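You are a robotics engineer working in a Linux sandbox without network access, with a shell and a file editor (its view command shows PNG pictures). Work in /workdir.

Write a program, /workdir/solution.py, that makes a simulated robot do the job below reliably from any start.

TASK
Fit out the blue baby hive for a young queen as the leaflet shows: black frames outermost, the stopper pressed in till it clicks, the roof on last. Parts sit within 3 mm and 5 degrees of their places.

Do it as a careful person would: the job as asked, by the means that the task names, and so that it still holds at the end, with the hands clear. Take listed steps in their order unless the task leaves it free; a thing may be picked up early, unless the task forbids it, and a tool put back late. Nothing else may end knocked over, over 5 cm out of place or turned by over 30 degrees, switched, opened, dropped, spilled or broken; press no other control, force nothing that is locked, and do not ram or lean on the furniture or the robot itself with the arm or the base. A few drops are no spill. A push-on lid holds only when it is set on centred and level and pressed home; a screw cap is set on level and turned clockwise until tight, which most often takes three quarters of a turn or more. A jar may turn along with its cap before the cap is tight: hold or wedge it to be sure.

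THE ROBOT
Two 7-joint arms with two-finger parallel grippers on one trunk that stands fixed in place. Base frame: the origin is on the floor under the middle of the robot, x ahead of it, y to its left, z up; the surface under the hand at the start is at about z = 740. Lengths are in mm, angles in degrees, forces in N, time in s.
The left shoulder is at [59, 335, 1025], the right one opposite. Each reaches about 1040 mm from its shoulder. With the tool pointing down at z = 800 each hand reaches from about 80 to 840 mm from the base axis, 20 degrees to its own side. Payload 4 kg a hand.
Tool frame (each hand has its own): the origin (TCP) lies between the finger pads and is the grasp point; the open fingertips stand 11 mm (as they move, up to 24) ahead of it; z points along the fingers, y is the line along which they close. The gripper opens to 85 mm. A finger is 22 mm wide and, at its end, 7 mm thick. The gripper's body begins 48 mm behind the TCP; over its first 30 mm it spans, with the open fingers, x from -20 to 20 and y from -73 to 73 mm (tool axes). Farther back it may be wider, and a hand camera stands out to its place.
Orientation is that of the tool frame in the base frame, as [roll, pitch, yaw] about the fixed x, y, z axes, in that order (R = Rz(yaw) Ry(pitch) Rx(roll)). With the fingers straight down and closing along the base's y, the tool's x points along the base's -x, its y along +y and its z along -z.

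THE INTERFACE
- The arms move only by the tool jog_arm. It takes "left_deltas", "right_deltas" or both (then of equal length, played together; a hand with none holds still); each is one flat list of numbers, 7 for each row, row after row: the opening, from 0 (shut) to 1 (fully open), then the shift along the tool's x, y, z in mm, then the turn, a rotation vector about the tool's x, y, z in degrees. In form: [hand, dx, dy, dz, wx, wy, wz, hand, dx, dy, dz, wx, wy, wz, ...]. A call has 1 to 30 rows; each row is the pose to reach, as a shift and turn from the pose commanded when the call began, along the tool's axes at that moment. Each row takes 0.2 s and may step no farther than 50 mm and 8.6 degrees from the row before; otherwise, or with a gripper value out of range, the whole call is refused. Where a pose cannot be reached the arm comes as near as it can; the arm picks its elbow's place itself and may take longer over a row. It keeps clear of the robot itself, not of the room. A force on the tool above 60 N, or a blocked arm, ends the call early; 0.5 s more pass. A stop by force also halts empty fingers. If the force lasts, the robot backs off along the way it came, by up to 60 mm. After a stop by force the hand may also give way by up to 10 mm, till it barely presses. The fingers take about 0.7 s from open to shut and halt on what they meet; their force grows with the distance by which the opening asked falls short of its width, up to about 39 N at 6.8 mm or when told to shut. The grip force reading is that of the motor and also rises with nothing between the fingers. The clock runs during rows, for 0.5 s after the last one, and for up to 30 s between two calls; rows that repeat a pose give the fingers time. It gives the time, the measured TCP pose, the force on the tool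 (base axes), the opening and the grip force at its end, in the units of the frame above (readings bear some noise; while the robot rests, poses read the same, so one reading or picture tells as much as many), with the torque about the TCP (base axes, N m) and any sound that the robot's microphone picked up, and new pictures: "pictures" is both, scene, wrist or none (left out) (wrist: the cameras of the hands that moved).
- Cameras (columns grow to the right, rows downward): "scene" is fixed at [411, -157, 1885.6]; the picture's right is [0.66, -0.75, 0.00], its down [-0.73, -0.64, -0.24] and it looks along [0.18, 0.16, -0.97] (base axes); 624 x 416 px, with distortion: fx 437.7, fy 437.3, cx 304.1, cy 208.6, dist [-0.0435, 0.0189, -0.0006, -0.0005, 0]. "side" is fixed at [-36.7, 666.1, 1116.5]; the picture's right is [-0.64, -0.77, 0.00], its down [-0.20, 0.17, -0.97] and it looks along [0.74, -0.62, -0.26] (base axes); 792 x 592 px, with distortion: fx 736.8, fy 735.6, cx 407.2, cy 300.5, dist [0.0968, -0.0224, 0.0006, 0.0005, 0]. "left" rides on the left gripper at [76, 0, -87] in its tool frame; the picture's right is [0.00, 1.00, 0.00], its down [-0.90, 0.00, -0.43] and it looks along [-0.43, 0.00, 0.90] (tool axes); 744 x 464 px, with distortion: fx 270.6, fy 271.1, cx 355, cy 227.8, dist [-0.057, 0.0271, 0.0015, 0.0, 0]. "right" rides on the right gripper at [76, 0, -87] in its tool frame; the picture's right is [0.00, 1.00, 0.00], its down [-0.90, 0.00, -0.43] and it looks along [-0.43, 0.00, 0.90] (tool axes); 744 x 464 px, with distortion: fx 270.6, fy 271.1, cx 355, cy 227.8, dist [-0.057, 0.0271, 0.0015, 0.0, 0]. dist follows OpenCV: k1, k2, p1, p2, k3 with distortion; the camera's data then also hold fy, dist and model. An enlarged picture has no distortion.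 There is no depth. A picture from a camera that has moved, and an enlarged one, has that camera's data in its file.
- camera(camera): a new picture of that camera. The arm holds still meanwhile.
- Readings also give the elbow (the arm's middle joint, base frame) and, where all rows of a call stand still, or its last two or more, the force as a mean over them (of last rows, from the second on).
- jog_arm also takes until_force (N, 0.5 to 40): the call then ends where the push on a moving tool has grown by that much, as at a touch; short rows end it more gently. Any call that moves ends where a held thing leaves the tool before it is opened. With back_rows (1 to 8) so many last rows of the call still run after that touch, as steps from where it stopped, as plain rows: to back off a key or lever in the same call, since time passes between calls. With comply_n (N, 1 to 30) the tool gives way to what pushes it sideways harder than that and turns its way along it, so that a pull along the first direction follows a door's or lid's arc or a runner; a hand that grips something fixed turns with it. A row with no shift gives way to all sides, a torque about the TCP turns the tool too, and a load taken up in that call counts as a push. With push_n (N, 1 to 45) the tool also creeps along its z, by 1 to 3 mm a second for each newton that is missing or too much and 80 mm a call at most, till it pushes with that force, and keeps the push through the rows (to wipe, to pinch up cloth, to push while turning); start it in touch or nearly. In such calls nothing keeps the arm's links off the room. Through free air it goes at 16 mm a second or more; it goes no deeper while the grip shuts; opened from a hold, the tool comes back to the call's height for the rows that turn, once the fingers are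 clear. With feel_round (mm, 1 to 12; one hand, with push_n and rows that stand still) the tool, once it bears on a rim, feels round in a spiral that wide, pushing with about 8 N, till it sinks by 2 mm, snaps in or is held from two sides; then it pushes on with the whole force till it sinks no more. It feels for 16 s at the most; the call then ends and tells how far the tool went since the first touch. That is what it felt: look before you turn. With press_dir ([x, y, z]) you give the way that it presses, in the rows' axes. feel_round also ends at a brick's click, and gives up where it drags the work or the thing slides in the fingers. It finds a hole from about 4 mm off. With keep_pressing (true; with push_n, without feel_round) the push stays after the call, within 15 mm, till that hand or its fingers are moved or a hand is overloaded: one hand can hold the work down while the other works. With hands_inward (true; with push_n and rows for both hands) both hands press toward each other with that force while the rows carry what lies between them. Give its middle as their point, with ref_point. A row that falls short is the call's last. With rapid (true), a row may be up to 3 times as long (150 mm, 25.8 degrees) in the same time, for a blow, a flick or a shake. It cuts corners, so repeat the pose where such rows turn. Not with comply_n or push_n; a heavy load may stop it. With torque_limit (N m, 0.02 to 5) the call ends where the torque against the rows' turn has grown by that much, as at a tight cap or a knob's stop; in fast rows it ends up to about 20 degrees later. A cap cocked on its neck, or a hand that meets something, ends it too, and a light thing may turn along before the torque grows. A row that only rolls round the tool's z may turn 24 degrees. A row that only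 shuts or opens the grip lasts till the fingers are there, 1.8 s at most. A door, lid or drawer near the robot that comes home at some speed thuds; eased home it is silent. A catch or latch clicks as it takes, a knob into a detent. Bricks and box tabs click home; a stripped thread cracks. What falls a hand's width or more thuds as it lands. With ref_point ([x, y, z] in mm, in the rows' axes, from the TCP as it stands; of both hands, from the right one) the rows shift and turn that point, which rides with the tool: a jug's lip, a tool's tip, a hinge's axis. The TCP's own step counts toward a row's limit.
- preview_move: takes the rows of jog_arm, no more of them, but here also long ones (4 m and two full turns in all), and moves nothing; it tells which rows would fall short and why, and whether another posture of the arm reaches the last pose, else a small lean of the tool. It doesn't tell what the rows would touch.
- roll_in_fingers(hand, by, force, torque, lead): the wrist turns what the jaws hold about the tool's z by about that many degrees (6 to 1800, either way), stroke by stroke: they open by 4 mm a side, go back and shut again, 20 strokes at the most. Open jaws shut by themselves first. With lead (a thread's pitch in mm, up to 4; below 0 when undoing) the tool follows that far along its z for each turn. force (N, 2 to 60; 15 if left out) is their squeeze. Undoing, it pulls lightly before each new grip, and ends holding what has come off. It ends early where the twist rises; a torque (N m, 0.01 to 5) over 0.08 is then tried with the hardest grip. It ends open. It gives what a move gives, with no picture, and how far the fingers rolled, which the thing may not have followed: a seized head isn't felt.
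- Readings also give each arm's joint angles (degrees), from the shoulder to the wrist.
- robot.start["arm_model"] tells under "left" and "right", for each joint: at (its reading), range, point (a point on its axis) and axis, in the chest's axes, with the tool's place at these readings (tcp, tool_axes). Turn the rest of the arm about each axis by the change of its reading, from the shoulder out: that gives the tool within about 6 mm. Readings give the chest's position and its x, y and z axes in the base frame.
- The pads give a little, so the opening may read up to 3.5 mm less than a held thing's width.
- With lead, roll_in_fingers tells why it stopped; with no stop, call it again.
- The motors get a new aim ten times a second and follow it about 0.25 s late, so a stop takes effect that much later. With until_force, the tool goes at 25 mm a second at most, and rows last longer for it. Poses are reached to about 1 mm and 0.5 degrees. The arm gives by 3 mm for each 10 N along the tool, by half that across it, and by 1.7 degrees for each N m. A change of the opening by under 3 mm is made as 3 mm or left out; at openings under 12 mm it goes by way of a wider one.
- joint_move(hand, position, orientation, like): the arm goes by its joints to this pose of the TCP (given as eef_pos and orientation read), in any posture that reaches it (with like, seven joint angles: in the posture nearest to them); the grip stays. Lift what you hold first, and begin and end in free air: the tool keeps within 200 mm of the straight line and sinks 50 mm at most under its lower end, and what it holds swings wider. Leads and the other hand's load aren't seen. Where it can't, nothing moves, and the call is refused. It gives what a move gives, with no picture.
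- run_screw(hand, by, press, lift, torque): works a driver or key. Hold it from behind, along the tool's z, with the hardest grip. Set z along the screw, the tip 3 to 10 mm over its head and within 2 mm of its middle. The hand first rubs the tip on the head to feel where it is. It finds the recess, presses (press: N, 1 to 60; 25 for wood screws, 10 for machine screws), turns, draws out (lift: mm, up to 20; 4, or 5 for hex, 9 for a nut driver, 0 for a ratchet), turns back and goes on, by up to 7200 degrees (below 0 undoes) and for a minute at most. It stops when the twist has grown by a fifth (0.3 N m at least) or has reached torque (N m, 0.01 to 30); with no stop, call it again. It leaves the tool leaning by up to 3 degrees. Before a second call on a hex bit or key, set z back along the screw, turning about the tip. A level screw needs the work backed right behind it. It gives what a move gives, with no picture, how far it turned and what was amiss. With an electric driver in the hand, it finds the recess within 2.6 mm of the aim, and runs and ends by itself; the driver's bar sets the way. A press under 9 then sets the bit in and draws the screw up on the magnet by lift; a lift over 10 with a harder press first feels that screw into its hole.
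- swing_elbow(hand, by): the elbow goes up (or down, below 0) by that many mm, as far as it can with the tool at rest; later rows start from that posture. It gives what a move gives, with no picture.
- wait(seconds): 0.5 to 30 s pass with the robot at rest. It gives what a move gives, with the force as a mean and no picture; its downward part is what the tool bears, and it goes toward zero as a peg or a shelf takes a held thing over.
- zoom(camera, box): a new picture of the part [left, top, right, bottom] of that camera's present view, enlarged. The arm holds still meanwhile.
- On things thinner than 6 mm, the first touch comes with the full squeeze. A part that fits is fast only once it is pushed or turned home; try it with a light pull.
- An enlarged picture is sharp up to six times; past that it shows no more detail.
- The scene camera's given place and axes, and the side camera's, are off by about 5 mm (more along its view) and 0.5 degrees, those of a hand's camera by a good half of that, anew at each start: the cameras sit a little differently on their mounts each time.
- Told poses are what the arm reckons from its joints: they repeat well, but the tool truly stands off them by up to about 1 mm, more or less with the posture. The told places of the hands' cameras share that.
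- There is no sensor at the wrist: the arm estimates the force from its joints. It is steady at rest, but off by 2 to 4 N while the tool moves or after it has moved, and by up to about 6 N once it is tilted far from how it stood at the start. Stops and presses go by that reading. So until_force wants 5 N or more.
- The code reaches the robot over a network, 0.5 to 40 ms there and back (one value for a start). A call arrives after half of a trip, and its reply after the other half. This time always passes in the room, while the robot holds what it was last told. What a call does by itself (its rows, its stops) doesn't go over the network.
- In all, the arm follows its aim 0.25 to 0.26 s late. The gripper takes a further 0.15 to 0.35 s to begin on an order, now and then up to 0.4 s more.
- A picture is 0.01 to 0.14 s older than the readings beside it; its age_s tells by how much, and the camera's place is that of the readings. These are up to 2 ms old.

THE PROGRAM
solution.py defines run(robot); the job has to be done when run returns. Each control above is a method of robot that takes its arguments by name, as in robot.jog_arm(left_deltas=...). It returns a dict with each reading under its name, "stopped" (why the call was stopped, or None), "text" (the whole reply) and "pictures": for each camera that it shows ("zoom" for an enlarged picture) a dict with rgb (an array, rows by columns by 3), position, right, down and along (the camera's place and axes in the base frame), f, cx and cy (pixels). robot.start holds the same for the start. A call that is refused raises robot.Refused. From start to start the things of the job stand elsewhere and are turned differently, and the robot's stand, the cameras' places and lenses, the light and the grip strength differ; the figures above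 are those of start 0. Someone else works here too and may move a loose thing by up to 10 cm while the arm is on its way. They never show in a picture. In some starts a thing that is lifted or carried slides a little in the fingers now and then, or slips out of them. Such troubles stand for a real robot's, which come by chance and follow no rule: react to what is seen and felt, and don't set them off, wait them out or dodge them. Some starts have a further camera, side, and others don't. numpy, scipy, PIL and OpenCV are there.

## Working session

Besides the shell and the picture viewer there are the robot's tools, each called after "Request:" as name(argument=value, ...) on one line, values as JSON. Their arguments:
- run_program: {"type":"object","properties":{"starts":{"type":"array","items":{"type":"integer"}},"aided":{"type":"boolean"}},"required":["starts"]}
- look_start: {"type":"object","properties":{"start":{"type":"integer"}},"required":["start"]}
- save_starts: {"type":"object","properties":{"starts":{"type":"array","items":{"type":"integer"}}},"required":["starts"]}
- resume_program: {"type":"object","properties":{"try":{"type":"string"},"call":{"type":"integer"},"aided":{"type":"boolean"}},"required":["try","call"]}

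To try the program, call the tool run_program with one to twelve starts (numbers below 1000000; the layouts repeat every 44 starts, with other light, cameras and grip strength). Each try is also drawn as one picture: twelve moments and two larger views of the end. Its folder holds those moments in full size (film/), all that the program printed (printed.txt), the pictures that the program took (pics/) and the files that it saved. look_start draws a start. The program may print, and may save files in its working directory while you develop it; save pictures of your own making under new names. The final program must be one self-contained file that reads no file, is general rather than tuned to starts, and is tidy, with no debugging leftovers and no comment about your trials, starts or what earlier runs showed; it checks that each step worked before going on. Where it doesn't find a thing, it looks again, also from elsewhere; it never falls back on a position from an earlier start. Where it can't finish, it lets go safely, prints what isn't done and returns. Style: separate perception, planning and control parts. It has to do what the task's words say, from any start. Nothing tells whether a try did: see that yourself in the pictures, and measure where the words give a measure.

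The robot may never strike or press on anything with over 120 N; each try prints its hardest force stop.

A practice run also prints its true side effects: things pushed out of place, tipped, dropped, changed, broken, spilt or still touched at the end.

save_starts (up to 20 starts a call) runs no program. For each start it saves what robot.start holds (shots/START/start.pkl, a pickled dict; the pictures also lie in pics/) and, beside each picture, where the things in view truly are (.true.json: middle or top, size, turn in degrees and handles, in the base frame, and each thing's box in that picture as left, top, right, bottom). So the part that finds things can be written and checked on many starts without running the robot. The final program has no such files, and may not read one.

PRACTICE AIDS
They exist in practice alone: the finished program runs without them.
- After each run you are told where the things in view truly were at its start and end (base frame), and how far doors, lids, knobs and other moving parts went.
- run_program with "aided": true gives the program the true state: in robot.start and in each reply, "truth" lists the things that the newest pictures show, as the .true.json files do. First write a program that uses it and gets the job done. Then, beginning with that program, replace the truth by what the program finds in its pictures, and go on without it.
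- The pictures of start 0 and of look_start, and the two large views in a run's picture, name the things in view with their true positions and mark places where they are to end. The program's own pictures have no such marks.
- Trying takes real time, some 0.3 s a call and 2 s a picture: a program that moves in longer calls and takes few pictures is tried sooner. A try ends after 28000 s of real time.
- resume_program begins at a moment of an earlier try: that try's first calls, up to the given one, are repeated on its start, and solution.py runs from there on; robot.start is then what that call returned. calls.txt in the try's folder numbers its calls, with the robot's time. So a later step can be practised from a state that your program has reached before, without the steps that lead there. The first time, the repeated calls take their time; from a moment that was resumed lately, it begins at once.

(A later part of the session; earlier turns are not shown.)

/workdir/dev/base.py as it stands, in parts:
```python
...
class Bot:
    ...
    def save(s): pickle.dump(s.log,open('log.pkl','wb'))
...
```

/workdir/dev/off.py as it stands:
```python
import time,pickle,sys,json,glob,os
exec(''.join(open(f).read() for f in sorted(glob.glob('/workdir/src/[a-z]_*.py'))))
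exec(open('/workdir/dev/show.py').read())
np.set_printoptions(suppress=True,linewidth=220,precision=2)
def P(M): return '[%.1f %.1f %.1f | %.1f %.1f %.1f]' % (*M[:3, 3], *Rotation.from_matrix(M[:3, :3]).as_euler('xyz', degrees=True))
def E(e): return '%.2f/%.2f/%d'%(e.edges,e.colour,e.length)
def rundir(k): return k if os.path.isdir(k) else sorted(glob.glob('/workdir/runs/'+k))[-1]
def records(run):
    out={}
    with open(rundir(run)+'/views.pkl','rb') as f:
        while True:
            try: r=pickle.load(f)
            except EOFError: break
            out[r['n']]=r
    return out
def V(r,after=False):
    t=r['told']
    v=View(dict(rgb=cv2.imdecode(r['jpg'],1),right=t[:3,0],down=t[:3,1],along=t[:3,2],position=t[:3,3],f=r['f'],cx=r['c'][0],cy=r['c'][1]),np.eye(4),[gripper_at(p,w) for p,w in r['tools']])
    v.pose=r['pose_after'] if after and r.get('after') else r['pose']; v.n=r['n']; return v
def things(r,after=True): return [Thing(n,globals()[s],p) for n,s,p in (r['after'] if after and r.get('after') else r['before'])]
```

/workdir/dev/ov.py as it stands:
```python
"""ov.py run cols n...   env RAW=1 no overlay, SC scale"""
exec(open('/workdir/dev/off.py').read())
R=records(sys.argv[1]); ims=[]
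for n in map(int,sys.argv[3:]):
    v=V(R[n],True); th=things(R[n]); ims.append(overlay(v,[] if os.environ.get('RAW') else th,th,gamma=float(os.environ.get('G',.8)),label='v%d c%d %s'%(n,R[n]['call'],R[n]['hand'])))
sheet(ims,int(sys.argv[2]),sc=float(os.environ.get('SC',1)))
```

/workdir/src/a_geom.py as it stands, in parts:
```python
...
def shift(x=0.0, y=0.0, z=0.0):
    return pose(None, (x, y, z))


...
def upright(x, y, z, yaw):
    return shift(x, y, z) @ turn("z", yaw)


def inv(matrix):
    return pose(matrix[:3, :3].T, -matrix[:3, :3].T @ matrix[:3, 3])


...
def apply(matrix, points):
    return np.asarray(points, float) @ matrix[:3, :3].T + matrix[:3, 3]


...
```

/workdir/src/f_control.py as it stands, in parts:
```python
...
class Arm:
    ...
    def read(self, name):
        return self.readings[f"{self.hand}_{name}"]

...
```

```bash
cd /workdir && grep -v '^   \.' runs/009_start1/log.txt | cut -c1-260; ls runs/009_start1; cat dev/show.py
```

```text
c8 v2 search hive [693.7 -6.6 737.8 | 0.5 -0.2 -95.8] 0.82/0.82/8340
c11 v3 confirm hive True [694.0 -3.1 738.7 | 0.3 0.3 -95.9] 0.84/0.99/4620
c14 v4 confirm hive True [693.3 -6.0 737.7 | 0.5 -0.1 -95.8] 0.86/0.84/4212
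c17 v5 confirm hive True [693.0 -8.3 739.4 | 0.4 -0.4 -96.0] 0.80/0.96/4676
c20 v6 confirm hive True [694.2 -6.5 738.4 | 0.5 -0.0 -95.8] 0.78/0.88/4932
c20 v6 mount right [-1.05  0.29 -2.62 -0.4  -0.19  0.06] [690.1 -4.9 739.9 | 0.0 -0.0 -95.9]
c26 v8 search roof [764.7 -372.4 747.2 | 0.2 0.2 86.8] 0.84/0.99/4220
c26 v8 search inner cover [608.4 -339.0 747.5 | -0.3 -0.4 -93.1] 0.97/0.98/1911
c26 v8 search stopper [599.9 -490.1 747.6 | -1.3 1.3 0.7] 0.84/0.91/488
c31 v9 confirm hive True [691.0 -1.9 742.1 | 0.2 0.3 -96.0] 0.84/0.73/4816
c34 v10 confirm hive True [689.4 -3.3 743.5 | -0.2 0.3 -96.1] 0.86/0.78/4264
c37 v11 confirm hive True [687.3 -4.2 741.8 | -0.3 0.1 -95.9] 0.82/0.94/4600
c40 v12 confirm hive True [688.3 -3.0 742.7 | -0.2 0.2 -96.1] 0.84/0.88/5028
c40 v12 mount left [ 0.62 -0.71  3.06  0.18  0.22 -0.09] [690.8 -5.5 740.3 | -0.0 -0.0 -96.0]
c46 v14 search comb board [664.7 297.2 741.2 | -0.1 0.1 -88.5] 0.62/0.71/11036
c46 v14 search black frame [741.1 348.8 758.7 | -0.3 -0.1 -88.5] 0.64/0.75/1908
c46 v14 search black frame [743.1 299.2 758.0 | 0.1 0.1 -88.6] 0.56/0.69/2232
c46 v14 search comb frame [740.4 399.6 758.3 | -0.0 0.4 -88.6] 0.82/1.00/1800
c46 v14 search comb frame [743.9 250.0 758.8 | 0.0 0.8 -88.3] 0.78/1.00/1923
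c46 v14 search comb frame [745.8 198.7 758.0 | -0.1 0.0 -88.4] 0.73/0.99/1890
c46 v14 search queen excluder [583.5 339.6 749.0 | -0.1 1.4 -88.6] 0.94/0.73/603
c46 v14 search feeder [581.6 406.8 747.8 | 0.1 0.5 91.5] 0.88/0.94/1530
c46 v14 search fondant block [557.7 183.9 748.6 | 0.1 0.3 91.6] 0.85/1.00/756
c46 v14 search fondant block [627.4 185.7 748.5 | 0.4 0.2 91.2] 0.86/0.97/648
c46 v14 search entrance slide [630.0 268.8 749.4 | 1.7 0.7 -88.5] 0.91/0.98/492
c46 v14 search vent slide [559.1 265.8 749.6 | 0.2 -0.5 -88.1] 0.84/0.77/636
c46 v14 hive plan [690.8 -5.5 740.3 | -0.0 -0.0 -96.0] -> [682.8 -13.5 740.3 | -0.0 -0.0 -96.0]
c49 v15 confirm hive True [690.4 -5.7 740.9 | -0.1 -0.0 -96.0] 0.83/0.75/3836
c52 v16 confirm hive True [690.5 -5.7 741.0 | -0.1 -0.0 -96.0] 0.84/0.70/3296
c60 v17 confirm hive True [684.0 -14.6 740.8 | -0.1 -0.1 -95.7] 0.85/0.70/3388
c60 v17 hive plan [684.0 -14.6 740.8 | -0.1 -0.1 -95.7] -> [684.0 -14.6 740.8 | -0.1 -0.1 -95.7]
c60 v17 ====== queen excluder
c65 v18 confirm queen excluder True [583.6 339.5 749.1 | 0.0 1.6 -88.6] 0.96/0.72/255
c68 v19 confirm queen excluder True [583.6 339.3 748.3 | -0.1 1.2 -88.6] 0.98/0.99/216
c77 v21 track [('hive', ['0.89/0.88/2400', '0.82/0.96/3272']), ('queen excluder', ['0.95/0.88/105', '0.84/0.95/543'])] slack [ 0.75 -0.76 -1.15 -0.05  0.06  0.07] 
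c77 v21   sense queen excluder [  0.28  -1.1  130.94   0.07   0.5    0.05] hive [684.0 -14.5 740.7 | 0.0 0.0 -95.7] hold [-0.9 -6.5 105.7 | 179.6 -39.9 90.2]
c81 v23 track [('hive', ['0.88/0.94/2464', '0.81/0.96/3104']), ('queen excluder', ['0.95/0.95/108', '0.84/0.93/540'])] slack [ 0.69 -0.52 -1.04 -0.01  0.05  0.08] 
c81 v23   sense queen excluder [ -0.53   0.03 110.89   0.24   0.12   0.02] hive [683.9 -14.3 740.6 | 0.0 0.1 -95.7] hold [-0.8 -6.4 106.1 | 179.5 -39.9 90.3]
c84 v25 track [('hive', ['0.86/0.90/2512', '0.78/0.92/2804']), ('queen excluder', ['0.79/0.73/105', '0.93/0.52/93'])] slack [ 0.74 -0.79 -1.31 -0.02  0.05  0.09] 
c84 v25   sense queen excluder [ 0.48 -0.67  0.09  0.24 -0.13 -0.02] hive [684.0 -14.4 740.8 | 0.0 0.0 -95.7] hold [-0.9 -6.0 106.0 | 179.8 -39.8 90.2]
c91 v28 track [('hive', ['0.87/0.79/3160', '0.82/0.84/3588', '0.83/0.98/3628']), ('queen excluder', ['0.98/1.00/246', '0.60/0.21/192', '0.99/0.89/213'])] slack [ 0.49 -0.86 -1.23 -0.01  0.07  0.07] 
c91 v28 inspect queen excluder True drop 0.0 [ 1.92 -0.44  0.12  0.27 -0.98 -0.  ]
c91 v28 ====== feeder
c94 v29 confirm feeder True [581.6 407.5 747.8 | -0.2 0.0 -88.5] 0.93/1.00/487
c97 v30 confirm feeder True [581.8 407.1 748.8 | -0.2 0.2 -88.6] 0.90/0.89/635
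c106 v32 track [('hive', ['0.86/0.86/2120', '0.82/0.96/2936']), ('feeder', ['0.52/0.60/607', '0.60/0.92/855'])] slack [-0.54 -0.12 -0.57  0.03  0.22  0.01] 
c106 v32   sense feeder [ -3.42   0.69 129.18   0.61   1.65   0.1 ] hive [684.2 -14.0 740.1 | 0.1 0.0 -95.7] hold [1.1 -7.2 111.2 | 177.4 -39.0 91.6]
c110 v34 track [('hive', ['0.84/0.93/2268', '0.82/0.95/3120']), ('feeder', ['0.47/0.62/530', '0.68/0.94/852'])] slack [-0.54  0.04 -0.55  0.04  0.21  0.02] 
c110 v34   sense feeder [  1.25  -0.3  110.32  -0.17  -0.69   0.03] hive [684.1 -14.1 740.0 | 0.1 0.0 -95.7] hold [1.6 -7.1 111.6 | 178.4 -39.0 91.1]
c113 v36 track [('hive', ['0.86/0.89/2260', '0.82/0.95/3112']), ('feeder', ['0.51/0.61/535', '0.77/0.94/857'])] slack [-0.59 -0.1  -0.24  0.09  0.19  0.02] 
c113 v36   sense feeder [  0.02  -0.31 111.06   0.12   0.06  -0.18] hive [684.3 -13.6 740.1 | 0.1 0.1 -95.7] hold [1.7 -7.2 111.8 | 178.2 -39.0 91.4]
c116 v38 track [('hive', ['0.84/0.86/2496', '0.74/0.94/2668']), ('feeder', ['0.49/0.65/602', '0.73/0.98/602'])] slack [-0.34 -0.74 -0.76  0.01  0.17  0.06] 
c116 v38   sense feeder [-2.14  0.48 54.65  0.34  0.93 -0.04] hive [684.0 -14.5 740.6 | 0.1 0.0 -95.6] hold [1.0 -7.2 112.0 | 177.5 -38.7 91.7]
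c119 v40 track [('hive', ['0.86/0.89/2468', '0.73/0.96/2680']), ('feeder', ['0.90/0.87/512', '0.90/0.97/602'])] slack [ 0.32 -0.75 -1.31 -0.    0.1   0.05] 
c119 v40   sense feeder [ 2.13 -2.06 58.74 -0.82 -1.1   0.12] hive [683.9 -16.0 740.6 | 0.1 0.0 -95.6] hold [-0.2 -7.4 109.6 | 179.4 -39.7 90.2]
c122 v42 track [('hive', ['0.86/0.90/2448', '0.73/0.94/2636']), ('feeder', ['0.92/0.88/510', '0.88/0.99/587'])] slack [ 0.32 -0.86 -1.39 -0.02  0.09  0.09] 
c122 v42   sense feeder [ 0.18 -0.2  55.59  0.04  0.08  0.03] hive [683.8 -16.1 740.7 | 0.0 0.0 -95.6] hold [-0.2 -7.2 109.3 | 179.5 -39.7 90.3]
c125 v44 track [('hive', ['0.84/0.92/2224', '0.76/0.84/2228']), ('feeder', ['0.87/0.87/557', '0.86/0.99/170'])] slack [ 0.36 -0.8  -1.28  0.03  0.06  0.07] 
c125 v44   sense feeder [ 0.37 -0.1  22.28  0.17  0.5   0.18] hive [683.8 -15.9 741.0 | 0.0 0.0 -95.6] hold [-0.8 -6.8 109.4 | 178.9 -39.6 90.5]
c132 v47 track [('hive', ['0.79/0.66/2516', '0.83/0.81/3516', '0.82/0.97/3724']), ('feeder', ['0.92/0.91/635', '0.63/0.89/475', '0.59/0.47/260'])] slack [ 0.58 -0.57 -1.41 -0.01  0.08  0.04] 
c132 v47 inspect feeder False drop 23.0 [-2.63  0.49 -0.16 -0.19 -0.16  0.06]
! inspect failed feeder [-2.63  0.49 -0.16 -0.19 -0.16  0.06]
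c132 v47 ====== fondant block
c135 v48 confirm fondant block True [557.6 184.1 750.0 | 0.0 0.6 -88.5] 0.98/1.00/180
c138 v49 confirm fondant block True [557.6 184.1 749.8 | -0.0 0.0 -88.6] 0.89/1.00/220
c147 v50 confirm fondant block True [557.5 185.0 751.2 | 0.1 0.5 -88.3] 0.90/1.00/174
c150 v51 confirm fondant block True [557.5 185.2 750.1 | -0.0 -0.2 -88.4] 0.56/0.94/220
c159 v52 confirm fondant block True [557.4 185.3 750.9 | 0.0 0.4 -88.4] 0.90/1.00/178
c162 v53 confirm fondant block True [557.4 185.4 750.4 | -0.0 0.1 -88.4] 0.55/0.93/220
c171 v54 confirm fondant block True [557.6 185.1 750.5 | 0.0 0.5 -88.4] 0.90/1.00/180
c174 v55 confirm fondant block True [557.7 185.1 750.4 | 0.3 -0.0 -88.4] 0.56/0.94/220
c183 v56 confirm fondant block True [556.9 183.6 751.3 | 0.0 0.3 -88.3] 0.91/1.00/180
c186 v57 confirm fondant block True [556.8 183.6 750.6 | -0.2 -0.4 -88.4] 0.56/0.95/220
Traceback (most recent call last):
  File "solution.py", line 1549, in dev_run
    try: main(Spy(robot))
         ~~~~^^^^^^^^^^^^
  File "solution.py", line 1505, in run
    Job(robot).run()
    ~~~~~~~~~~~~~~^^
  File "solution.py", line 1499, in run
    self.fit_part(step)
    ~~~~~~~~~~~~~^^^^^^
  File "solution.py", line 1561, in g
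    r = f(s, *a, **k)
  File "solution.py", line 1490, in fit_part
    self.pick(step)
    ~~~~~~~~~^^^^^^
  File "solution.py", line 1383, in pick
    raise Trouble(f"the {part.name} could not be picked up")
<run_path>.Trouble: the fondant block could not be picked up
c191 v57 cpu 43.144647145
calls.txt
film
film.png
log.txt
pics
printed.txt
solution.py
state_132.txt
state_60.txt
state_91.txt
views.pkl
from PIL import Image
np.set_printoptions(suppress=True,linewidth=200)
def overlay(v,things,others,gamma=.7,label=''):
    im=(255*(v.image/255)**gamma).astype(np.uint8)
    for t in things:
        o=Outline(v,t,others,5000)
        for u in np.round(v.project(t.points(o.points))).astype(int): im[u[1],u[0]]=(255,0,255); im[u[1],u[0]+1]=(255,0,255)
    if label: cv2.putText(im,label,(3,14),0,.5,(255,0,255))
    return im
def sheet(ims,cols=2,name='/workdir/m.png',sc=1):
    if sc!=1: ims=[cv2.resize(i,None,fx=sc,fy=sc,interpolation=cv2.INTER_AREA) for i in ims]
    rows=[ims[i:i+cols] for i in range(0,len(ims),cols)]
    W=Image.new('RGB',(max(sum(i.shape[1]+2 for i in r) for r in rows),sum(max(i.shape[0] for i in r)+2 for r in rows))); y=0
    for r in rows:
        x=0
        for i in r: W.paste(Image.fromarray(i),(x,y)); x+=i.shape[1]+2
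        y+=max(i.shape[0] for i in r)+2
    W.save(name)
```

View /workdir/start0/pics/000_scene.png

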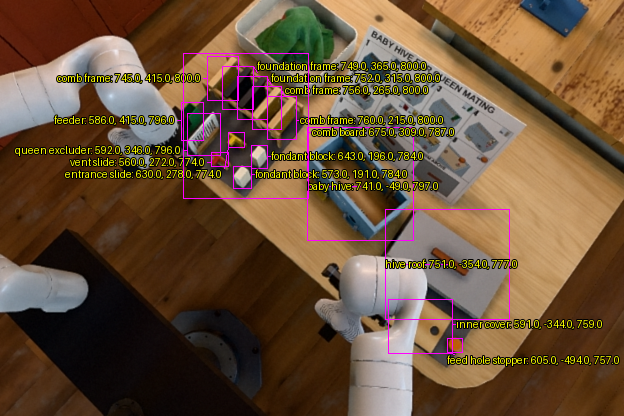

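```bash
cd /workdir && sed -n '/====== queen/,$p' runs/009_start1/log.txt | grep '^   \.' | cut -c1-200 | head -60; ls runs/002_start0/pics runs/003_start0/pics; cat runs/009_start1/printed.txt | head -40
```

```text
   .c61 jog_a r t141 [549.2, -240.5, 953.4] w 85.2 F [-0.4, 1.7, -3.0] q [-58, 52, -47, 121, 99, -38, -20]   
   .c62 jog_a r t142 [549.1, -240.6, 953.6] w 85.2 F [-0.4, 1.5, -3.0] q [-58, 52, -47, 121, 99, -38, -20]   
   .c63 jog_a l t144 [578.0, 256.9, 896.3] w 85.2 F [1.9, 1.5, 1.9] q [-25, 38, -56, 124, 108, 43, -111]   
   .c64 jog_a l t145 [578.5, 256.9, 895.0] w 85.2 F [1.7, 2.0, 2.3] q [-25, 38, -56, 124, 109, 43, -111]   
   .c66 jog_a l t147 [575.9, 336.6, 897.1] w 85.2 F [1.8, -1.0, 1.3] q [-40, 37, -56, 127, 114, 34, -106]   
   .c67 jog_a l t148 [576.0, 336.3, 897.0] w 85.2 F [1.9, -1.0, 1.3] q [-39, 37, -56, 127, 114, 34, -106]   
   .c69 jog_a l t150 [576.0, 336.2, 897.0] w 18.5 F [1.9, -1.0, 1.4] q [-39, 37, -56, 127, 114, 34, -106]   
   .c70 jog_a l t152 [577.2, 336.3, 854.6] w 18.5 F [1.5, 1.0, 1.3] q [-38, 45, -56, 129, 125, 42, -113] {'until_force': 6.0}  
   .c71 jog_a l t154 [576.2, 336.6, 854.4] w 4.0 F [0.3, 2.0, 1.0] q [-38, 45, -56, 129, 125, 42, -113]   
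   .c72 jog_a l t156 [576.3, 336.4, 879.0] w 4.0 F [1.8, -0.3, 0.2] q [-39, 41, -57, 128, 119, 38, -109]   
   .c73 jog_a l t162 [668.2, -85.7, 986.9] w 4.0 F [0.8, 1.1, 1.3] q [21, 51, -52, 69, 80, 64, -78]   
   .c74 jog_a l t163 [668.8, -87.9, 986.9] w 4.0 F [0.3, 0.6, 0.5] q [21, 52, -52, 68, 80, 64, -78]   
   .c75 jog_a l t164 [668.8, -87.9, 987.3] w 4.0 F [0.4, 0.6, 0.4] q [21, 52, -52, 68, 80, 64, -78]   
   .c78 jog_a l t165 [669.7, -87.0, 986.4] w 4.0 F [1.9, 2.6, -1.2] q [20, 52, -52, 69, 80, 63, -78] {'until_force': 6.0}  
   .c79 jog_a l t167 [669.8, -86.6, 967.5] w 4.0 F [1.2, 1.5, 1.9] q [20, 53, -52, 71, 82, 62, -81] {'until_force': 6.0}  
   .c82 jog_a l t173 [669.5, -86.9, 856.8] w 4.0 F [1.5, 0.9, 2.3] q [22, 60, -46, 77, 92, 55, -94] {'until_force': 6.0}  
   .c85 jog_a l t175 [669.7, -87.2, 856.0] w 12.8 F [0.5, -0.2, -0.9] q [22, 60, -46, 77, 92, 55, -94]   
   .c86 jog_a l t177 [670.1, -87.0, 905.8] w 12.8 F [2.9, -0.6, 1.2] q [21, 57, -49, 75, 87, 58, -88]   
   .c87 jog_a l t179 [670.0, -87.0, 905.7] w 85.2 F [2.8, -0.6, 1.1] q [21, 57, -49, 75, 87, 58, -88]   
   .c89 jog_a l t180 [678.0, -7.4, 905.0] w 85.2 F [1.0, 1.0, 1.8] q [10, 52, -49, 86, 90, 52, -90]   
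   .c92 jog_a l t184 [577.0, 327.4, 898.0] w 85.2 F [1.5, -0.8, 1.1] q [-36, 34, -50, 127, 117, 28, -111]   
   .c93 jog_a l t185 [577.1, 327.3, 897.9] w 85.2 F [1.4, -0.9, 1.1] q [-36, 34, -50, 127, 117, 28, -111]   
   .c95 jog_a l t187 [574.9, 407.3, 897.3] w 85.2 F [0.9, 2.1, 0.9] q [-48, 34, -49, 125, 122, 20, -105]   
   .c96 jog_a l t188 [575.0, 407.0, 897.3] w 85.2 F [1.1, 2.1, 1.0] q [-48, 34, -49, 125, 122, 20, -105]   
   .c98 jog_a l t190 [574.9, 407.0, 897.3] w 36.8 F [1.1, 2.1, 1.0] q [-48, 34, -49, 125, 122, 20, -105]   
   .c99 jog_a l t192 [574.9, 406.1, 858.0] w 36.8 F [-0.9, 1.4, 0.2] q [-49, 43, -52, 127, 131, 29, -110] {'until_force': 6.0}  
   .c100 jog_a l t194 [575.0, 406.1, 858.2] w 22.0 F [-0.5, 1.6, 1.0] q [-49, 43, -52, 127, 131, 29, -110]   
   .c101 jog_a l t195 [574.9, 406.1, 882.9] w 22.0 F [1.7, 0.1, 1.4] q [-48, 37, -50, 126, 126, 23, -108]   
   .c102 jog_a l t203 [656.2, -60.3, 989.2] w 22.0 F [2.1, 1.1, 0.5] q [22, 44, -41, 75, 71, 56, -79]   
   .c103 jog_a l t205 [665.8, -113.4, 990.1] w 22.0 F [1.8, 0.7, -1.1] q [28, 50, -41, 64, 71, 60, -75]   
   .c104 jog_a l t206 [665.9, -113.2, 990.3] w 22.0 F [1.7, 0.7, -1.3] q [28, 50, -41, 64, 71, 60, -75]   
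   .c107 jog_a l t207 [666.1, -114.1, 991.3] w 22.0 F [0.6, 0.9, 0.1] q [27, 50, -42, 64, 70, 59, -75] {'until_force': 6.0}  
   .c108 jog_a l t209 [666.4, -113.9, 971.9] w 22.0 F [1.1, 1.8, 1.7] q [27, 51, -41, 66, 71, 57, -77] {'until_force': 6.0}  
   .c111 jog_a l t210 [665.9, -113.9, 972.8] w 22.0 F [1.5, 1.5, 1.4] q [27, 51, -40, 65, 71, 58, -77] {'until_force': 6.0}  
   .c114 jog_a l t213 [666.5, -113.6, 917.1] w 22.0 F [1.8, 1.5, 0.9] q [28, 54, -38, 69, 76, 54, -83] {'until_force': 6.0}  
   .c117 jog_a l t215 [666.2, -114.1, 918.9] w 22.0 F [3.0, 1.5, 1.7] q [27, 54, -39, 69, 75, 54, -83] {'until_force': 6.0}  
   .c120 jog_a l t216 [666.6, -114.6, 915.5] w 22.0 F [1.8, 1.6, 0.8] q [28, 54, -38, 70, 76, 54, -84] {'until_force': 6.0}  
   .c123 jog_a l t219 [666.7, -114.9, 882.6] w 22.0 F [0.6, 1.0, 0.8] q [29, 56, -35, 71, 79, 51, -88] {'until_force': 6.0}  
   .c126 jog_a l t220 [666.8, -115.0, 883.0] w 27.2 F [0.5, 1.2, 1.5] q [29, 56, -35, 71, 79, 51, -88]   
   .c127 jog_a l t222 [666.8, -115.0, 923.5] w 27.2 F [0.1, 1.1, 1.1] q [29, 53, -37, 69, 75, 54, -83]   
   .c128 jog_a l t224 [666.8, -115.1, 922.9] w 85.2 F [0.3, 1.1, 1.6] q [29, 53, -37, 69, 75, 54, -83]   
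   .c130 jog_a l t225 [674.8, -35.0, 922.7] w 85.2 F [1.8, 0.6, 0.1] q [20, 48, -37, 81, 78, 47, -86]   
   .c133 jog_a l t229 [552.7, 104.1, 896.1] w 85.2 F [2.0, 2.3, 0.5] q [14, 33, -33, 117, 94, 41, -120]   
   .c134 jog_a l t230 [553.0, 104.0, 896.4] w 85.2 F [2.1, 2.3, 0.5] q [14, 33, -33, 117, 94, 41, -120]   
   .c136 jog_a l t231 [550.2, 183.0, 896.9] w 85.2 F [1.7, -2.3, -0.2] q [4, 28, -31, 125, 104, 34, -124]   
   .c137 jog_a l t232 [550.2, 182.6, 896.6] w 85.2 F [1.6, -2.5, -0.2] q [4, 29, -31, 125, 103, 34, -124]   
   .c139 jog_a l t234 [550.2, 182.5, 896.6] w 35.2 F [1.6, -2.6, 0.0] q [4, 29, -31, 125, 103, 34, -124]   
   .c140 jog_a l t238 [550.4, 183.5, 834.9] w 35.2 F [0.9, 0.3, -0.1] q [4, 40, -33, 128, 121, 42, -140] {'until_force': 6.0}  
   .c141 jog_a l t239 [550.4, 183.4, 835.2] w 16.8 F [0.7, 0.4, 0.6] q [4, 40, -33, 128, 121, 42, -140]   
   .c142 jog_a l t241 [550.4, 183.4, 835.2] w 34.8 F [1.0, 0.3, -0.1] q [4, 40, -33, 128, 121, 42, -140]   
   .c143 jog_a l t243 [550.3, 183.6, 904.4] w 34.8 F [2.0, 1.6, 0.5] q [3, 28, -32, 125, 102, 33, -122]   
   .c144 jog_a l t245 [550.5, 183.7, 904.6] w 85.2 F [2.0, 1.6, 0.7] q [3, 27, -32, 125, 102, 33, -122]   
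   .c145 jog_a l t246 [553.0, 103.1, 895.5] w 85.2 F [1.9, 3.0, 1.6] q [14, 33, -34, 117, 94, 42, -121]   
   .c146 jog_a l t247 [553.0, 103.5, 895.6] w 85.2 F [1.6, 3.2, 1.7] q [14, 33, -34, 117, 94, 42, -121]   
   .c148 jog_a l t249 [550.3, 184.3, 896.1] w 85.2 F [0.5, 0.1, 1.3] q [4, 29, -32, 125, 104, 34, -124]   
   .c149 jog_a l t250 [550.4, 183.9, 896.0] w 85.2 F [0.6, 0.1, 1.2] q [4, 29, -32, 125, 104, 34, -124]   
   .c151 jog_a l t252 [550.3, 183.8, 896.0] w 35.2 F [0.4, 0.1, 1.0] q [4, 29, -32, 125, 104, 34, -124]   
   .c152 jog_a l t255 [550.5, 184.2, 835.2] w 35.2 F [1.2, 1.4, 1.0] q [3, 40, -33, 128, 120, 42, -140] {'until_force': 6.0}  
   .c153 jog_a l t257 [550.5, 184.2, 835.3] w 16.8 F [1.0, 1.4, 1.3] q [3, 40, -33, 128, 120, 42, -139]   
   .c154 jog_a l t258 [550.5, 184.2, 835.3] w 34.8 F [1.2, 1.5, 1.2] q [3, 40, -33, 128, 120, 42, -139]   
runs/002_start0/pics:
000_left.json
000_left.png
000_right.json
000_right.png
000_scene.json
000_scene.png
000_side.json
000_side.png
001_zoom.json
001_zoom.png
002_zoom.json
002_zoom.png
003_zoom.json
003_zoom.png
004_zoom.json
004_zoom.png
005_zoom.json
005_zoom.png
006_zoom.json
006_zoom.png
007_zoom.json
007_zoom.png
008_zoom.json
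008_zoom.png
009_zoom.json
009_zoom.png
010_zoom.json
010_zoom.png
011_zoom.json
011_zoom.png

runs/003_start0/pics:
000_left.json
000_left.png
000_right.json
000_right.png
000_scene.json
000_scene.png
000_side.json
000_side.png
001_left.json
001_left.png
004_left.json
004_left.png
005_zoom.json
005_zoom.png
006_zoom.json
006_zoom.png
007_zoom.json
007_zoom.png
008_zoom.json
008_zoom.png
009_zoom.json
009_zoom.png
012_left.json
012_left.png
Traceback (most recent call last):
  File "solution.py", line 1561, in g
    r = f(s, *a, **k)
  File "solution.py", line 1490, in fit_part
    self.pick(step)
    ~~~~~~~~~^^^^^^
  File "solution.py", line 1383, in pick
    raise Trouble(f"the {part.name} could not be picked up")
<run_path>.Trouble: the fondant block could not be picked up
! inspect failed feeder [-2.63  0.49 -0.16 -0.19 -0.16  0.06]
```

```bash
cd /workdir && cat shots/1/pics/000_scene.true.json | head -c 5000; nproc; free -g
```

```text
{"time_s": 0.0, "things": [{"name": "baby hive", "centre": [679.0, -5.0, 797.0], "size": [252.0, 148.0, 115.0], "yaw": -96.0, "tilt": 0, "foot_top_z": [740.0, 855.0], "box": [234, 133, 376, 258]}, {"name": "queen excluder", "centre": [584.0, 338.0, 796.0], "size": [4.0, 104.0, 96.0], "yaw": -89.0, "tilt": 2, "foot_top_z": [748.0, 844.0], "box": [116, 149, 152, 199]}, {"name": "feeder", "centre": [582.0, 407.0, 796.0], "size": [30.0, 88.0, 96.0], "yaw": -89.0, "tilt": 0, "foot_top_z": [748.0, 844.0], "box": [101, 142, 129, 189]}, {"name": "fondant block", "centre": [627.0, 186.0, 784.0], "size": [21.0, 35.0, 72.0], "yaw": -89.0, "tilt": 0, "foot_top_z": [748.0, 820.0], "box": [199, 175, 220, 203]}, {"name": "entrance slide", "centre": [619.0, 267.0, 774.0], "size": [40.0, 26.0, 54.0], "yaw": -89.0, "tilt": 3, "foot_top_z": [747.0,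 802.0], "box": [165, 168, 189, 184]}, {"name": "fondant block", "centre": [557.0, 184.0, 784.0], "size": [21.0, 35.0, 72.0], "yaw": -89.0, "tilt": 0, "foot_top_z": [748.0, 820.0], "box": [184, 206, 206, 232]}, {"name": "vent slide", "centre": [549.0, 266.0, 774.0], "size": [40.0, 26.0, 54.0], "yaw": -89.0, "tilt": 3, "foot_top_z": [747.0, 802.0], "box": [150, 197, 174, 214]}, {"name": "foundation frame", "centre": [741.0, 348.0, 800.0], "size": [18.0, 104.0, 85.0], "yaw": -89.0, "tilt": 0, "foot_top_z": [758.0, 843.0], "box": [146, 82, 181, 138]}, {"name": "comb frame", "centre": [740.0, 398.0, 800.0], "size": [18.0, 104.0, 85.0], "yaw": -89.0, "tilt": 0, "foot_top_z": [758.0, 843.0], "box": [124, 74, 161, 130]}, {"name": "comb frame", "centre": [744.0, 248.0, 800.0], "size": [18.0, 104.0, 85.0], "yaw": -89.0, "tilt": 0, "foot_top_z": [758.0, 843.0], "box": [189, 98, 222, 154]}, {"name": "comb frame", "centre": [745.0, 198.0, 800.0], "size": [18.0, 104.0, 85.0], "yaw": -89.0, "tilt": 0, "foot_top_z": [758.0, 843.0], "box": [210, 107, 242, 163]}, {"name": "foundation frame", "centre": [743.0, 298.0, 800.0], "size": [18.0, 104.0, 85.0], "yaw": -89.0, "tilt": 0, "foot_top_z": [758.0, 843.0], "box": [167, 90, 202, 146]}, {"name": "inner cover", "centre": [608.0, -340.0, 759.0], "size": [230.0, 104.0, 22.0], "yaw": -93.0, "tilt": 0, "foot_top_z": [748.0, 770.0], "box": [376, 253, 499, 351]}, {"name": "hive roof", "centre": [765.0, -374.0, 777.0], "size": [272.0, 146.0, 58.0], "yaw": -93.0, "tilt": 0, "foot_top_z": [748.0, 806.0], "box": [405, 178, 557, 300]}, {"name": "feed hole stopper", "centre": [599.0, -490.0, 757.0], "size": [32.0, 31.0, 18.0], "yaw": -93.0, "tilt": 0, "foot_top_z": [748.0, 766.0], "box": [498, 327, 516, 344]}, {"name": "comb board", "centre": [665.0, 297.0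, 787.0], "size": [280.0, 290.0, 94.0], "yaw": -89.0, "tilt": 0, "foot_top_z": [740.0, 834.0], "box": [113, 72, 260, 244]}]}2
               total        used        free      shared  buff/cache   available
Mem:               3           0           3           0           0           3
Swap:              0           0           0
```

```bash
cd /workdir && python3 - <<'E'
from PIL import Image
import glob
fs=sorted(glob.glob('runs/002_start0/pics/*zoom.png'))+sorted(glob.glob('runs/003_start0/pics/*zoom.png'))
ims=[Image.open(f).resize((372,232)) for f in fs]
W=Image.new('RGB',(372*4,232*((len(ims)+3)//4)))
for i,im in enumerate(ims): W.paste(im,(372*(i%4),232*(i//4)))
W.save('m.png'); print(fs)
E
```

```text
['runs/002_start0/pics/001_zoom.png', 'runs/002_start0/pics/002_zoom.png', 'runs/002_start0/pics/003_zoom.png', 'runs/002_start0/pics/004_zoom.png', 'runs/002_start0/pics/005_zoom.png', 'runs/002_start0/pics/006_zoom.png', 'runs/002_start0/pics/007_zoom.png', 'runs/002_start0/pics/008_zoom.png', 'runs/002_start0/pics/009_zoom.png', 'runs/002_start0/pics/010_zoom.png', 'runs/002_start0/pics/011_zoom.png', 'runs/003_start0/pics/005_zoom.png', 'runs/003_start0/pics/006_zoom.png', 'runs/003_start0/pics/007_zoom.png', 'runs/003_start0/pics/008_zoom.png', 'runs/003_start0/pics/009_zoom.png']
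```

View /workdir/m.png

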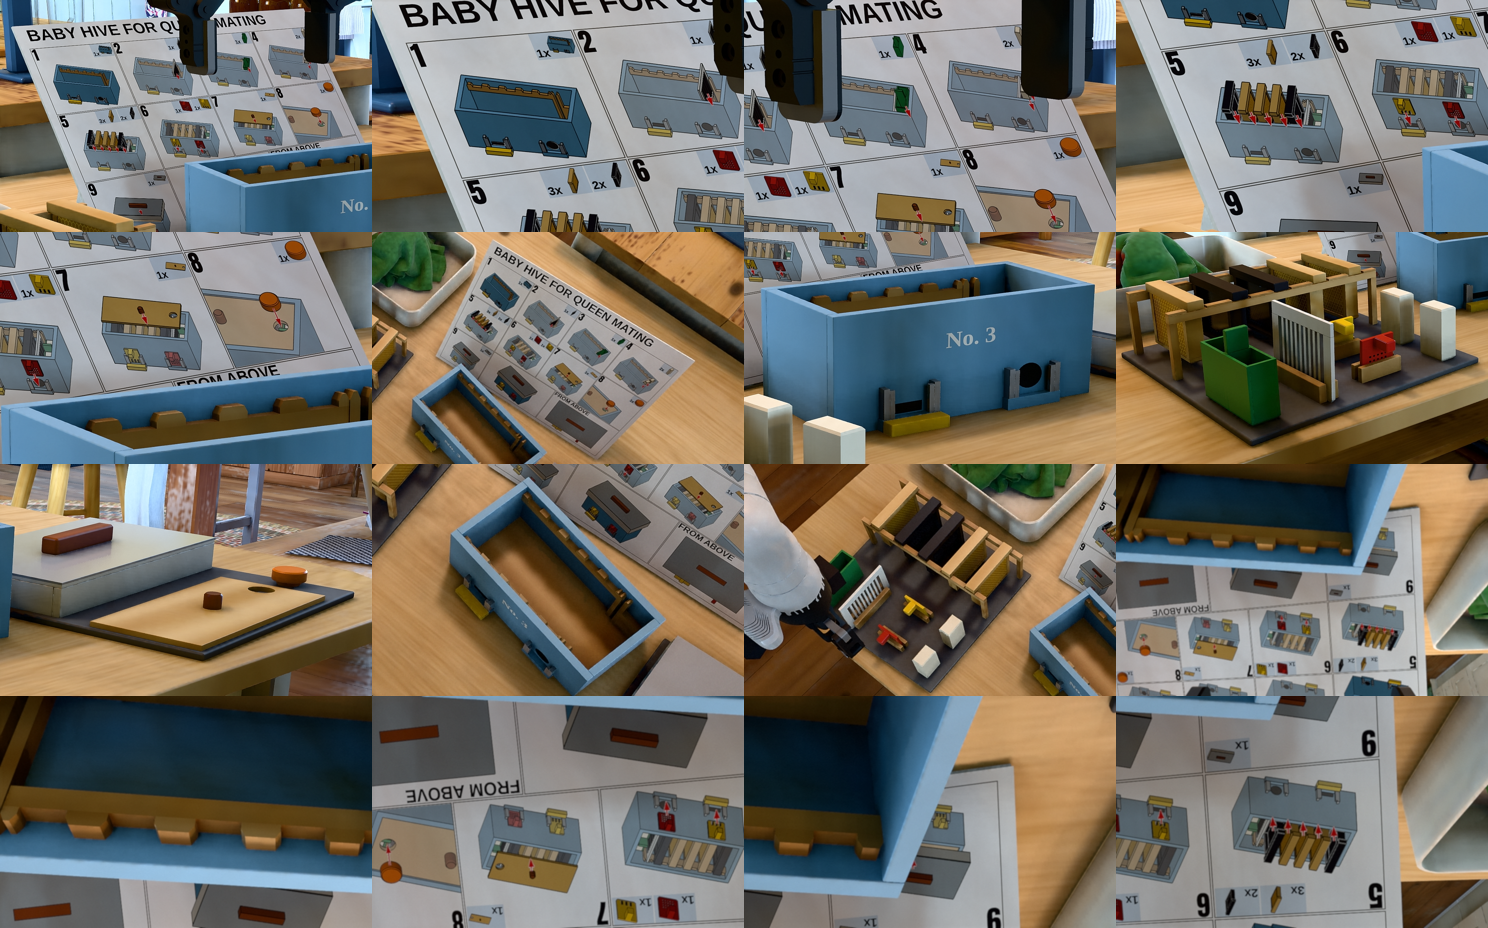

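```bash
cd /workdir && cat > dev/t4.py <<'E'
exec(open('/workdir/dev/off.py').read())
R=records('009*')
for n in (38,42,44,45,47,48):
    t={x['name']:x for x in R[n]['truth']}
    if 'feeder' in t and 'baby hive' in t:
        h=t['baby hive']; H=upright(*h['centre'][:2],740,h['yaw'])@shift(0,11,0)
        print(n,h['centre'],h['yaw'],t['feeder'],apply(inv(H),t['feeder']['centre']), apply(inv(H),t['queen excluder']['centre']) if 'queen excluder' in t else '')
E
python3 dev/t4.py; cat dev/t2.py dev/lay.py; cat dev/lm.py
```

```text
38 [672.0, -14.0, 797.0] -96.0 {'name': 'feeder', 'centre': [672.0, -116.0, 854.0], 'size': [30.0, 88.0, 96.0], 'yaw': -96.0, 'tilt': 1, 'foot_top_z': [806.0, 903.0]} [101.44  -0.34 114.  ] [74.28 -0.18 58.  ]
42 [672.0, -15.0, 797.0] -96.0 {'name': 'feeder', 'centre': [673.0, -116.0, 853.0], 'size': [30.0, 88.0, 96.0], 'yaw': -96.0, 'tilt': 1, 'foot_top_z': [805.0, 901.0]} [100.34   0.55 113.  ] [75.27 -0.07 58.  ]
44 [672.0, -15.0, 797.0] -96.0 {'name': 'feeder', 'centre': [673.0, -116.0, 820.0], 'size': [30.0, 88.0, 96.0], 'yaw': -96.0, 'tilt': 1, 'foot_top_z': [772.0, 868.0]} [100.34   0.55  80.  ] [75.27 -0.07 58.  ]
45 [672.0, -15.0, 797.0] -96.0 {'name': 'feeder', 'centre': [674.0, -113.0, 798.0], 'size': [30.0, 88.0, 96.0], 'yaw': -96.0, 'tilt': 0, 'foot_top_z': [750.0, 846.0]} [97.25  1.23 58.  ] [75.27 -0.07 58.  ]
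47 [672.0, -15.0, 797.0] -96.0 {'name': 'feeder', 'centre': [674.0, -113.0, 798.0], 'size': [30.0, 88.0, 96.0], 'yaw': -96.0, 'tilt': 0, 'foot_top_z': [750.0, 846.0]} [97.25  1.23 58.  ] [75.27 -0.07 58.  ]
48 [672.0, -15.0, 797.0] -96.0 {'name': 'feeder', 'centre': [674.0, -113.0, 798.0], 'size': [30.0, 88.0, 96.0], 'yaw': -96.0, 'tilt': 0, 'foot_top_z': [750.0, 846.0]} [97.25  1.23 58.  ] [75.27 -0.07 58.  ]
import time,pickle,sys,json,glob
exec(''.join(open(f).read() for f in sorted(glob.glob('/workdir/src/[a-e]_*.py'))))
np.set_printoptions(suppress=True,linewidth=200)
H=Thing('h',HIVE,np.eye(4)); obs=[H]
items=[('excl',EXCLUDER,Grip((0,0,80),4),shift(74.2,0,10)),('feeder',FEEDER,Grip((0,0,83),22.4),shift(99.4,0,10)),
('f1',FONDANT,Grip((0,0,59),21),shift(99.4,22,13)),('f2',FONDANT,Grip((0,0,59),21),shift(99.4,-22,13))]
items+=[('fr%d'%i,COMB_FRAME,Grip((0,0,72),18),shift(NOTCH_X[i],0,20)) for i in (0,4,1,2,3)]
items+=[('sl',VENT_SLIDE,Grip((0,-20,38),12),shift(59,-65.5,11)),('cover',COVER,Grip((0,0,7.5),16,heading=90),shift(0,0,106)),('stop',STOPPER,Grip((0,0,8),32),shift(94,0,106))]
for n,sh,g,p in items:
    t=time.time()
    print(n,[(tilt,int(release_height(p@g.tool(tilt),(g.width,g.release_opening),obs))) for tilt in (20,30,35,40,45,50,55)], 'self',[round(float(clearance(gripper_at(g.tool(tilt),g.width+4),[Thing('',sh,np.eye(4))])),1) for tilt in (20,30,35,40,45,50,55)],round(time.time()-t,1))
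    obs.append(Thing(n,sh,p))
B=Thing('b',COMB_BOARD,np.eye(4))
its=[('excl',EXCLUDER,Grip((0,0,80),4),shift(-45,-80,8)),('feeder',FEEDER,Grip((0,0,83),22.4),shift(-112,-80,8)),('f1',FONDANT,Grip((0,0,59),21),shift(110,-110,8)),('f2',FONDANT,Grip((0,0,59),21),shift(110,-40,8))]+[('fr',COMB_FRAME,Grip((0,0,72),18),shift(x,78,18)) for x in RACK_X]+[('y',VENT_SLIDE,Grip((0,-20,38),12),shift(28,-34,8)),('r',VENT_SLIDE,Grip((0,-20,38),12),shift(28,-104,8))]
T=[Thing(n,sh,p) for n,sh,g,p in its]
for i,(n,sh,g,p) in enumerate(its):
    print(n,[round(float(clearance(gripper_at(p@g.tool(tilt),g.approach_opening),[B]+T[i+1:])),1) for tilt in (20,30,35,40,45,50,55)])
from core import *
import json,glob
np.set_printoptions(suppress=True,linewidth=200)
for s in range(20):
    th={}
    for f in glob.glob(f'../shots/{s}/pics/*.true.json'):
        for t in json.load(open(f))['things']: th[(t['name'],tuple(t['centre']))]=t
    th=list(th.values()); g=lambda n:[t for t in th if t['name']==n]
    e=g('feeder')[0]; b=(g('comb board') or [None])[0]
    T=inv(upright(*e['centre'],e['yaw']))
    f=lambda n,T:sorted(tuple(int(round(x)) for x in apply(T,t['centre'])[:2])+(int(t['yaw']-(-yaw_of(T))),) for t in g(n))
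    r=g('hive roof')[0]; T2=inv(upright(*r['centre'],r['yaw']))
    st=pickle.load(open(f'../shots/{s}/start.pkl','rb'))
    print(s,e['centre'],e['yaw'],*[f(n,T) for n in('queen excluder','fondant block','entrance slide','vent slide','foundation frame')],f('inner cover',T2),f('feed hole stopper',T2),st['left_eef_pos'],st['left_orientation'][2],st['right_eef_pos'],st['chest position'][2],len(st['pictures']),st['pictures']['left']['f'],st['pictures']['left']['rgb'].shape[:2])
import sys,pickle,os
from PIL import Image, ImageDraw
L={p['n']:p for p in pickle.load(open(sys.argv[1]+'/log.pkl','rb'))}
cols=int(sys.argv[2]); ns=[int(x) for x in sys.argv[3:]]
sc=float(os.environ.get('SC',1)); w,h=int(744*sc),int(464*sc)
W=Image.new('RGB',(w*cols,h*((len(ns)+cols-1)//cols)))
for i,n in enumerate(ns):
    im=Image.fromarray(L[n]['rgb']); im.thumbnail((w,h),Image.LANCZOS)
    ImageDraw.Draw(im).text((3,3),str(n),fill=(255,0,255))
    W.paste(im,(w*(i%cols),h*(i//cols)))
W.save('/workdir/m.png')
```

```bash
cd /workdir && RAW=1 SC=0.9 G=1.2 python3 dev/ov.py '009*' 2 48 49 50 51
```

```text
(no output)
```

View /workdir/m.png

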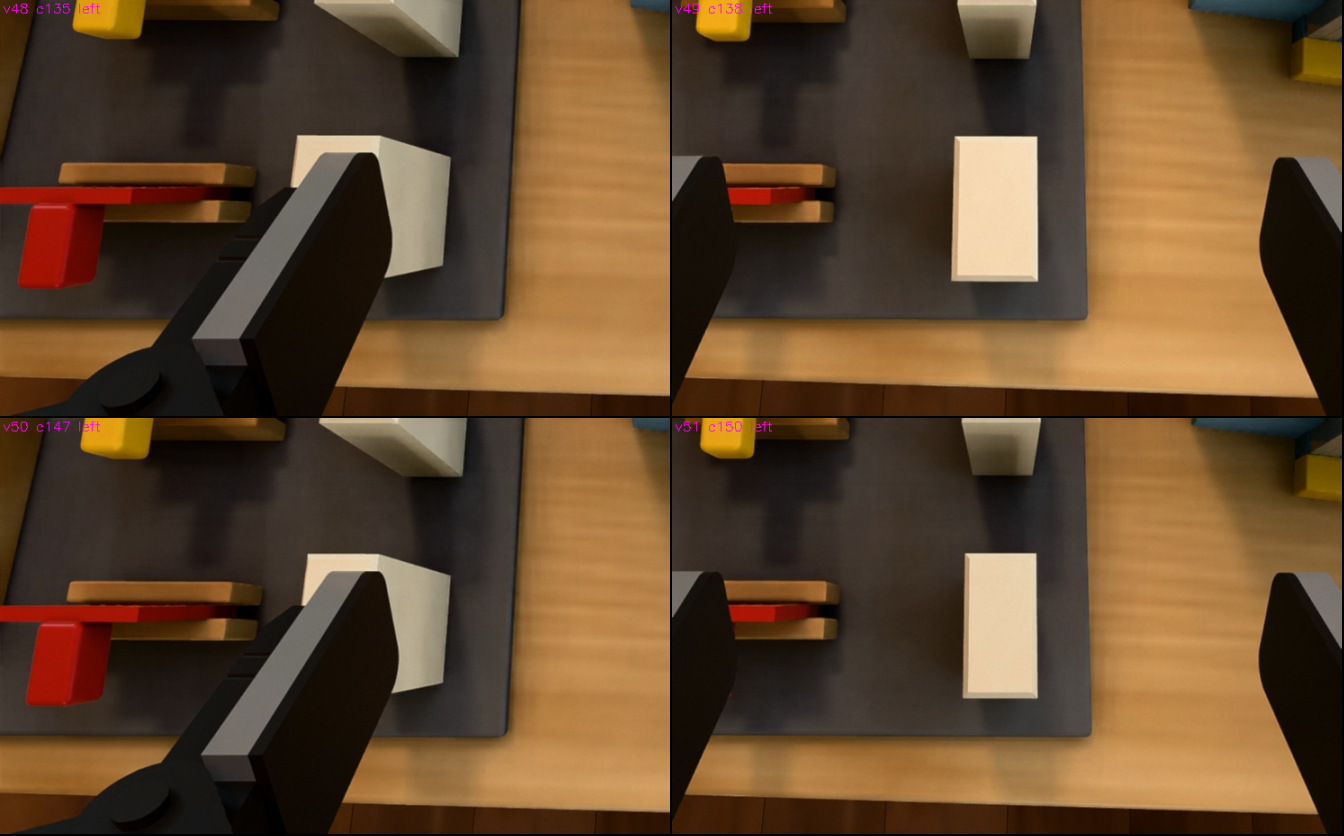

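```bash
cd /workdir && sed -n 138,143p runs/009_start1/calls.txt | cut -c1-200; cp solution.py /tmp/sol_dev.py; cat > solution.py <<'E'
import numpy as np, cv2
def run(robot):
    def go(o,rows=((0,0,0),)*3,**k):
        return robot.jog_arm(left_deltas=[v for r in rows for v in (o/85.3,*r,0,0,0)],**k)
    up=np.array([np.sin(np.radians(40)),0,-np.cos(np.radians(40))])
    for o in (22,21,20.5,20,19.5,19,18.5):
        go(27); r=go(o); w=robot.wait(seconds=1)
        a=go(o,[tuple(up*h) for h in (2,5,8,8)])
        z=robot.zoom(camera='left',box=[255,150,455,330])
        b=go(o,[tuple(-up*h) for h in (3,6,8,8)])
        print(o,[(x['left_gripper_width'],x['left_gripper_force']) for x in (r,w,a,b)],a['stopped'],flush=True)
        go(27); z=robot.zoom(camera='left',box=[255,150,455,330])
E
```

```text
138 232.4 s zoom
139 234.3 s jog_arm
140 237.5 s jog_arm
141 239.0 s jog_arm
142 240.7 s jog_arm
143 243.1 s jog_arm
```

Request:
resume_program(try="009_start1", call=140, aided=true)

```text
start 1: the program ran to its end; ended at 297 s after 56 calls; force stops 0; side effects: none; picture: runs/010_start1/film.png
truly, at the start (base frame, mm): baby hive middle [679.0, -5.0, 797.0], turned -96.0 degrees; queen excluder middle [584.0, 338.0, 796.0], turned -89.0 degrees; feeder middle [582.0, 407.0, 796.0], turned -89.0 degrees; fondant block middle [627.0, 186.0, 784.0], turned -89.0 degrees; entrance slide middle [619.0, 267.0, 774.0], turned -89.0 degrees; fondant block middle [557.0, 184.0, 784.0], turned -89.0 degrees; vent slide middle [549.0, 266.0, 774.0], turned -89.0 degrees; foundation frame middle [741.0, 348.0, 800.0], turned -89.0 degrees; comb frame middle [740.0, 398.0, 800.0], turned -89.0 degrees; comb frame middle [744.0, 248.0, 800.0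], turned -89.0 degrees; comb frame middle [745.0, 198.0, 800.0], turned -89.0 degrees; foundation frame middle [743.0, 298.0, 800.0], turned -89.0 degrees; inner cover middle [608.0, -340.0, 759.0], turned -93.0 degrees; hive roof middle [765.0, -374.0, 777.0], turned -93.0 degrees; feed hole stopper middle [599.0, -490.0, 757.0], turned -93.0 degrees; comb board middle [665.0, 297.0, 787.0], turned -89.0 degrees
truly, at the end (base frame, mm): baby hive middle [672.0, -15.0, 797.0], turned -96.0 degrees; queen excluder middle [675.0, -91.0, 798.0], turned -96.0 degrees; feeder middle [674.0, -113.0, 798.0], turned -96.0 degrees; fondant block middle [627.0, 186.0, 784.0], turned -89.0 degrees; entrance slide middle [618.0, 267.0, 774.0], turned -89.0 degrees; fondant block middle [557.0, 183.0, 784.0], turned -88.0 degrees; vent slide middle [548.0, 266.0, 774.0], turned -89.0 degrees; foundation frame middle [741.0, 348.0, 800.0], turned -89.0 degrees; comb frame middle [740.0, 398.0, 800.0], turned -89.0 degrees; comb frame middle [744.0, 248.0, 800.0], turned -89.0 degrees; comb frame middle [745.0, 198.0, 800.0], turned -89.0 degrees; foundation frame middle [743.0, 298.0, 800.0], turned -89.0 degrees; inner cover middle [608.0, -340.0, 759.0], turned -93.0 degrees; hive roof middle [765.0, -374.0, 777.0], turned -93.0 degrees; feed hole stopper middle [599.0, -490.0, 757.0], turned -93.0 degrees; comb board middle [665.0, 297.0, 787.0], turned -89.0 degrees
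22 [(22.5, 0.2), (22.5, 0.1), (22.5, 0.1), (22.5, 0.1)] None
21 [(21.5, 0.1), (21.5, 0.2), (21.5, 0.0), (21.5, 0.0)] None
20.5 [(20.8, 0.9), (20.8, 0.5), (20.8, 0.6), (20.8, 1.3)] None
20 [(20.5, 2.4), (20.5, 1.9), (20.5, 2.7), (20.5, 2.3)] None
19.5 [(20.5, 2.9), (20.5, 2.6), (20.5, 3.1), (20.5, 3.3)] None
19 [(20.5, 4.2), (20.5, 4.2), (20.5, 4.4), (20.5, 4.0)] None
18.5 [(20.5, 5.7), (20.5, 5.9), (20.5, 5.3), (20.5, 5.3)] None
```

```bash
cd /workdir && python3 - <<'E'
from PIL import Image
import glob
fs=sorted(glob.glob('runs/010_start1/pics/*zoom.png'))[-14:]
ims=[Image.open(f) for f in fs]; print(ims[0].size,len(fs))
w,h=210,190
W=Image.new('RGB',(w*7,h*2))
for i,im in enumerate(ims): W.paste(im.resize((w,h)),(w*(i//2),h*(i%2)))
W.save('m.png')
E
```

```text
(744, 462) 14
```

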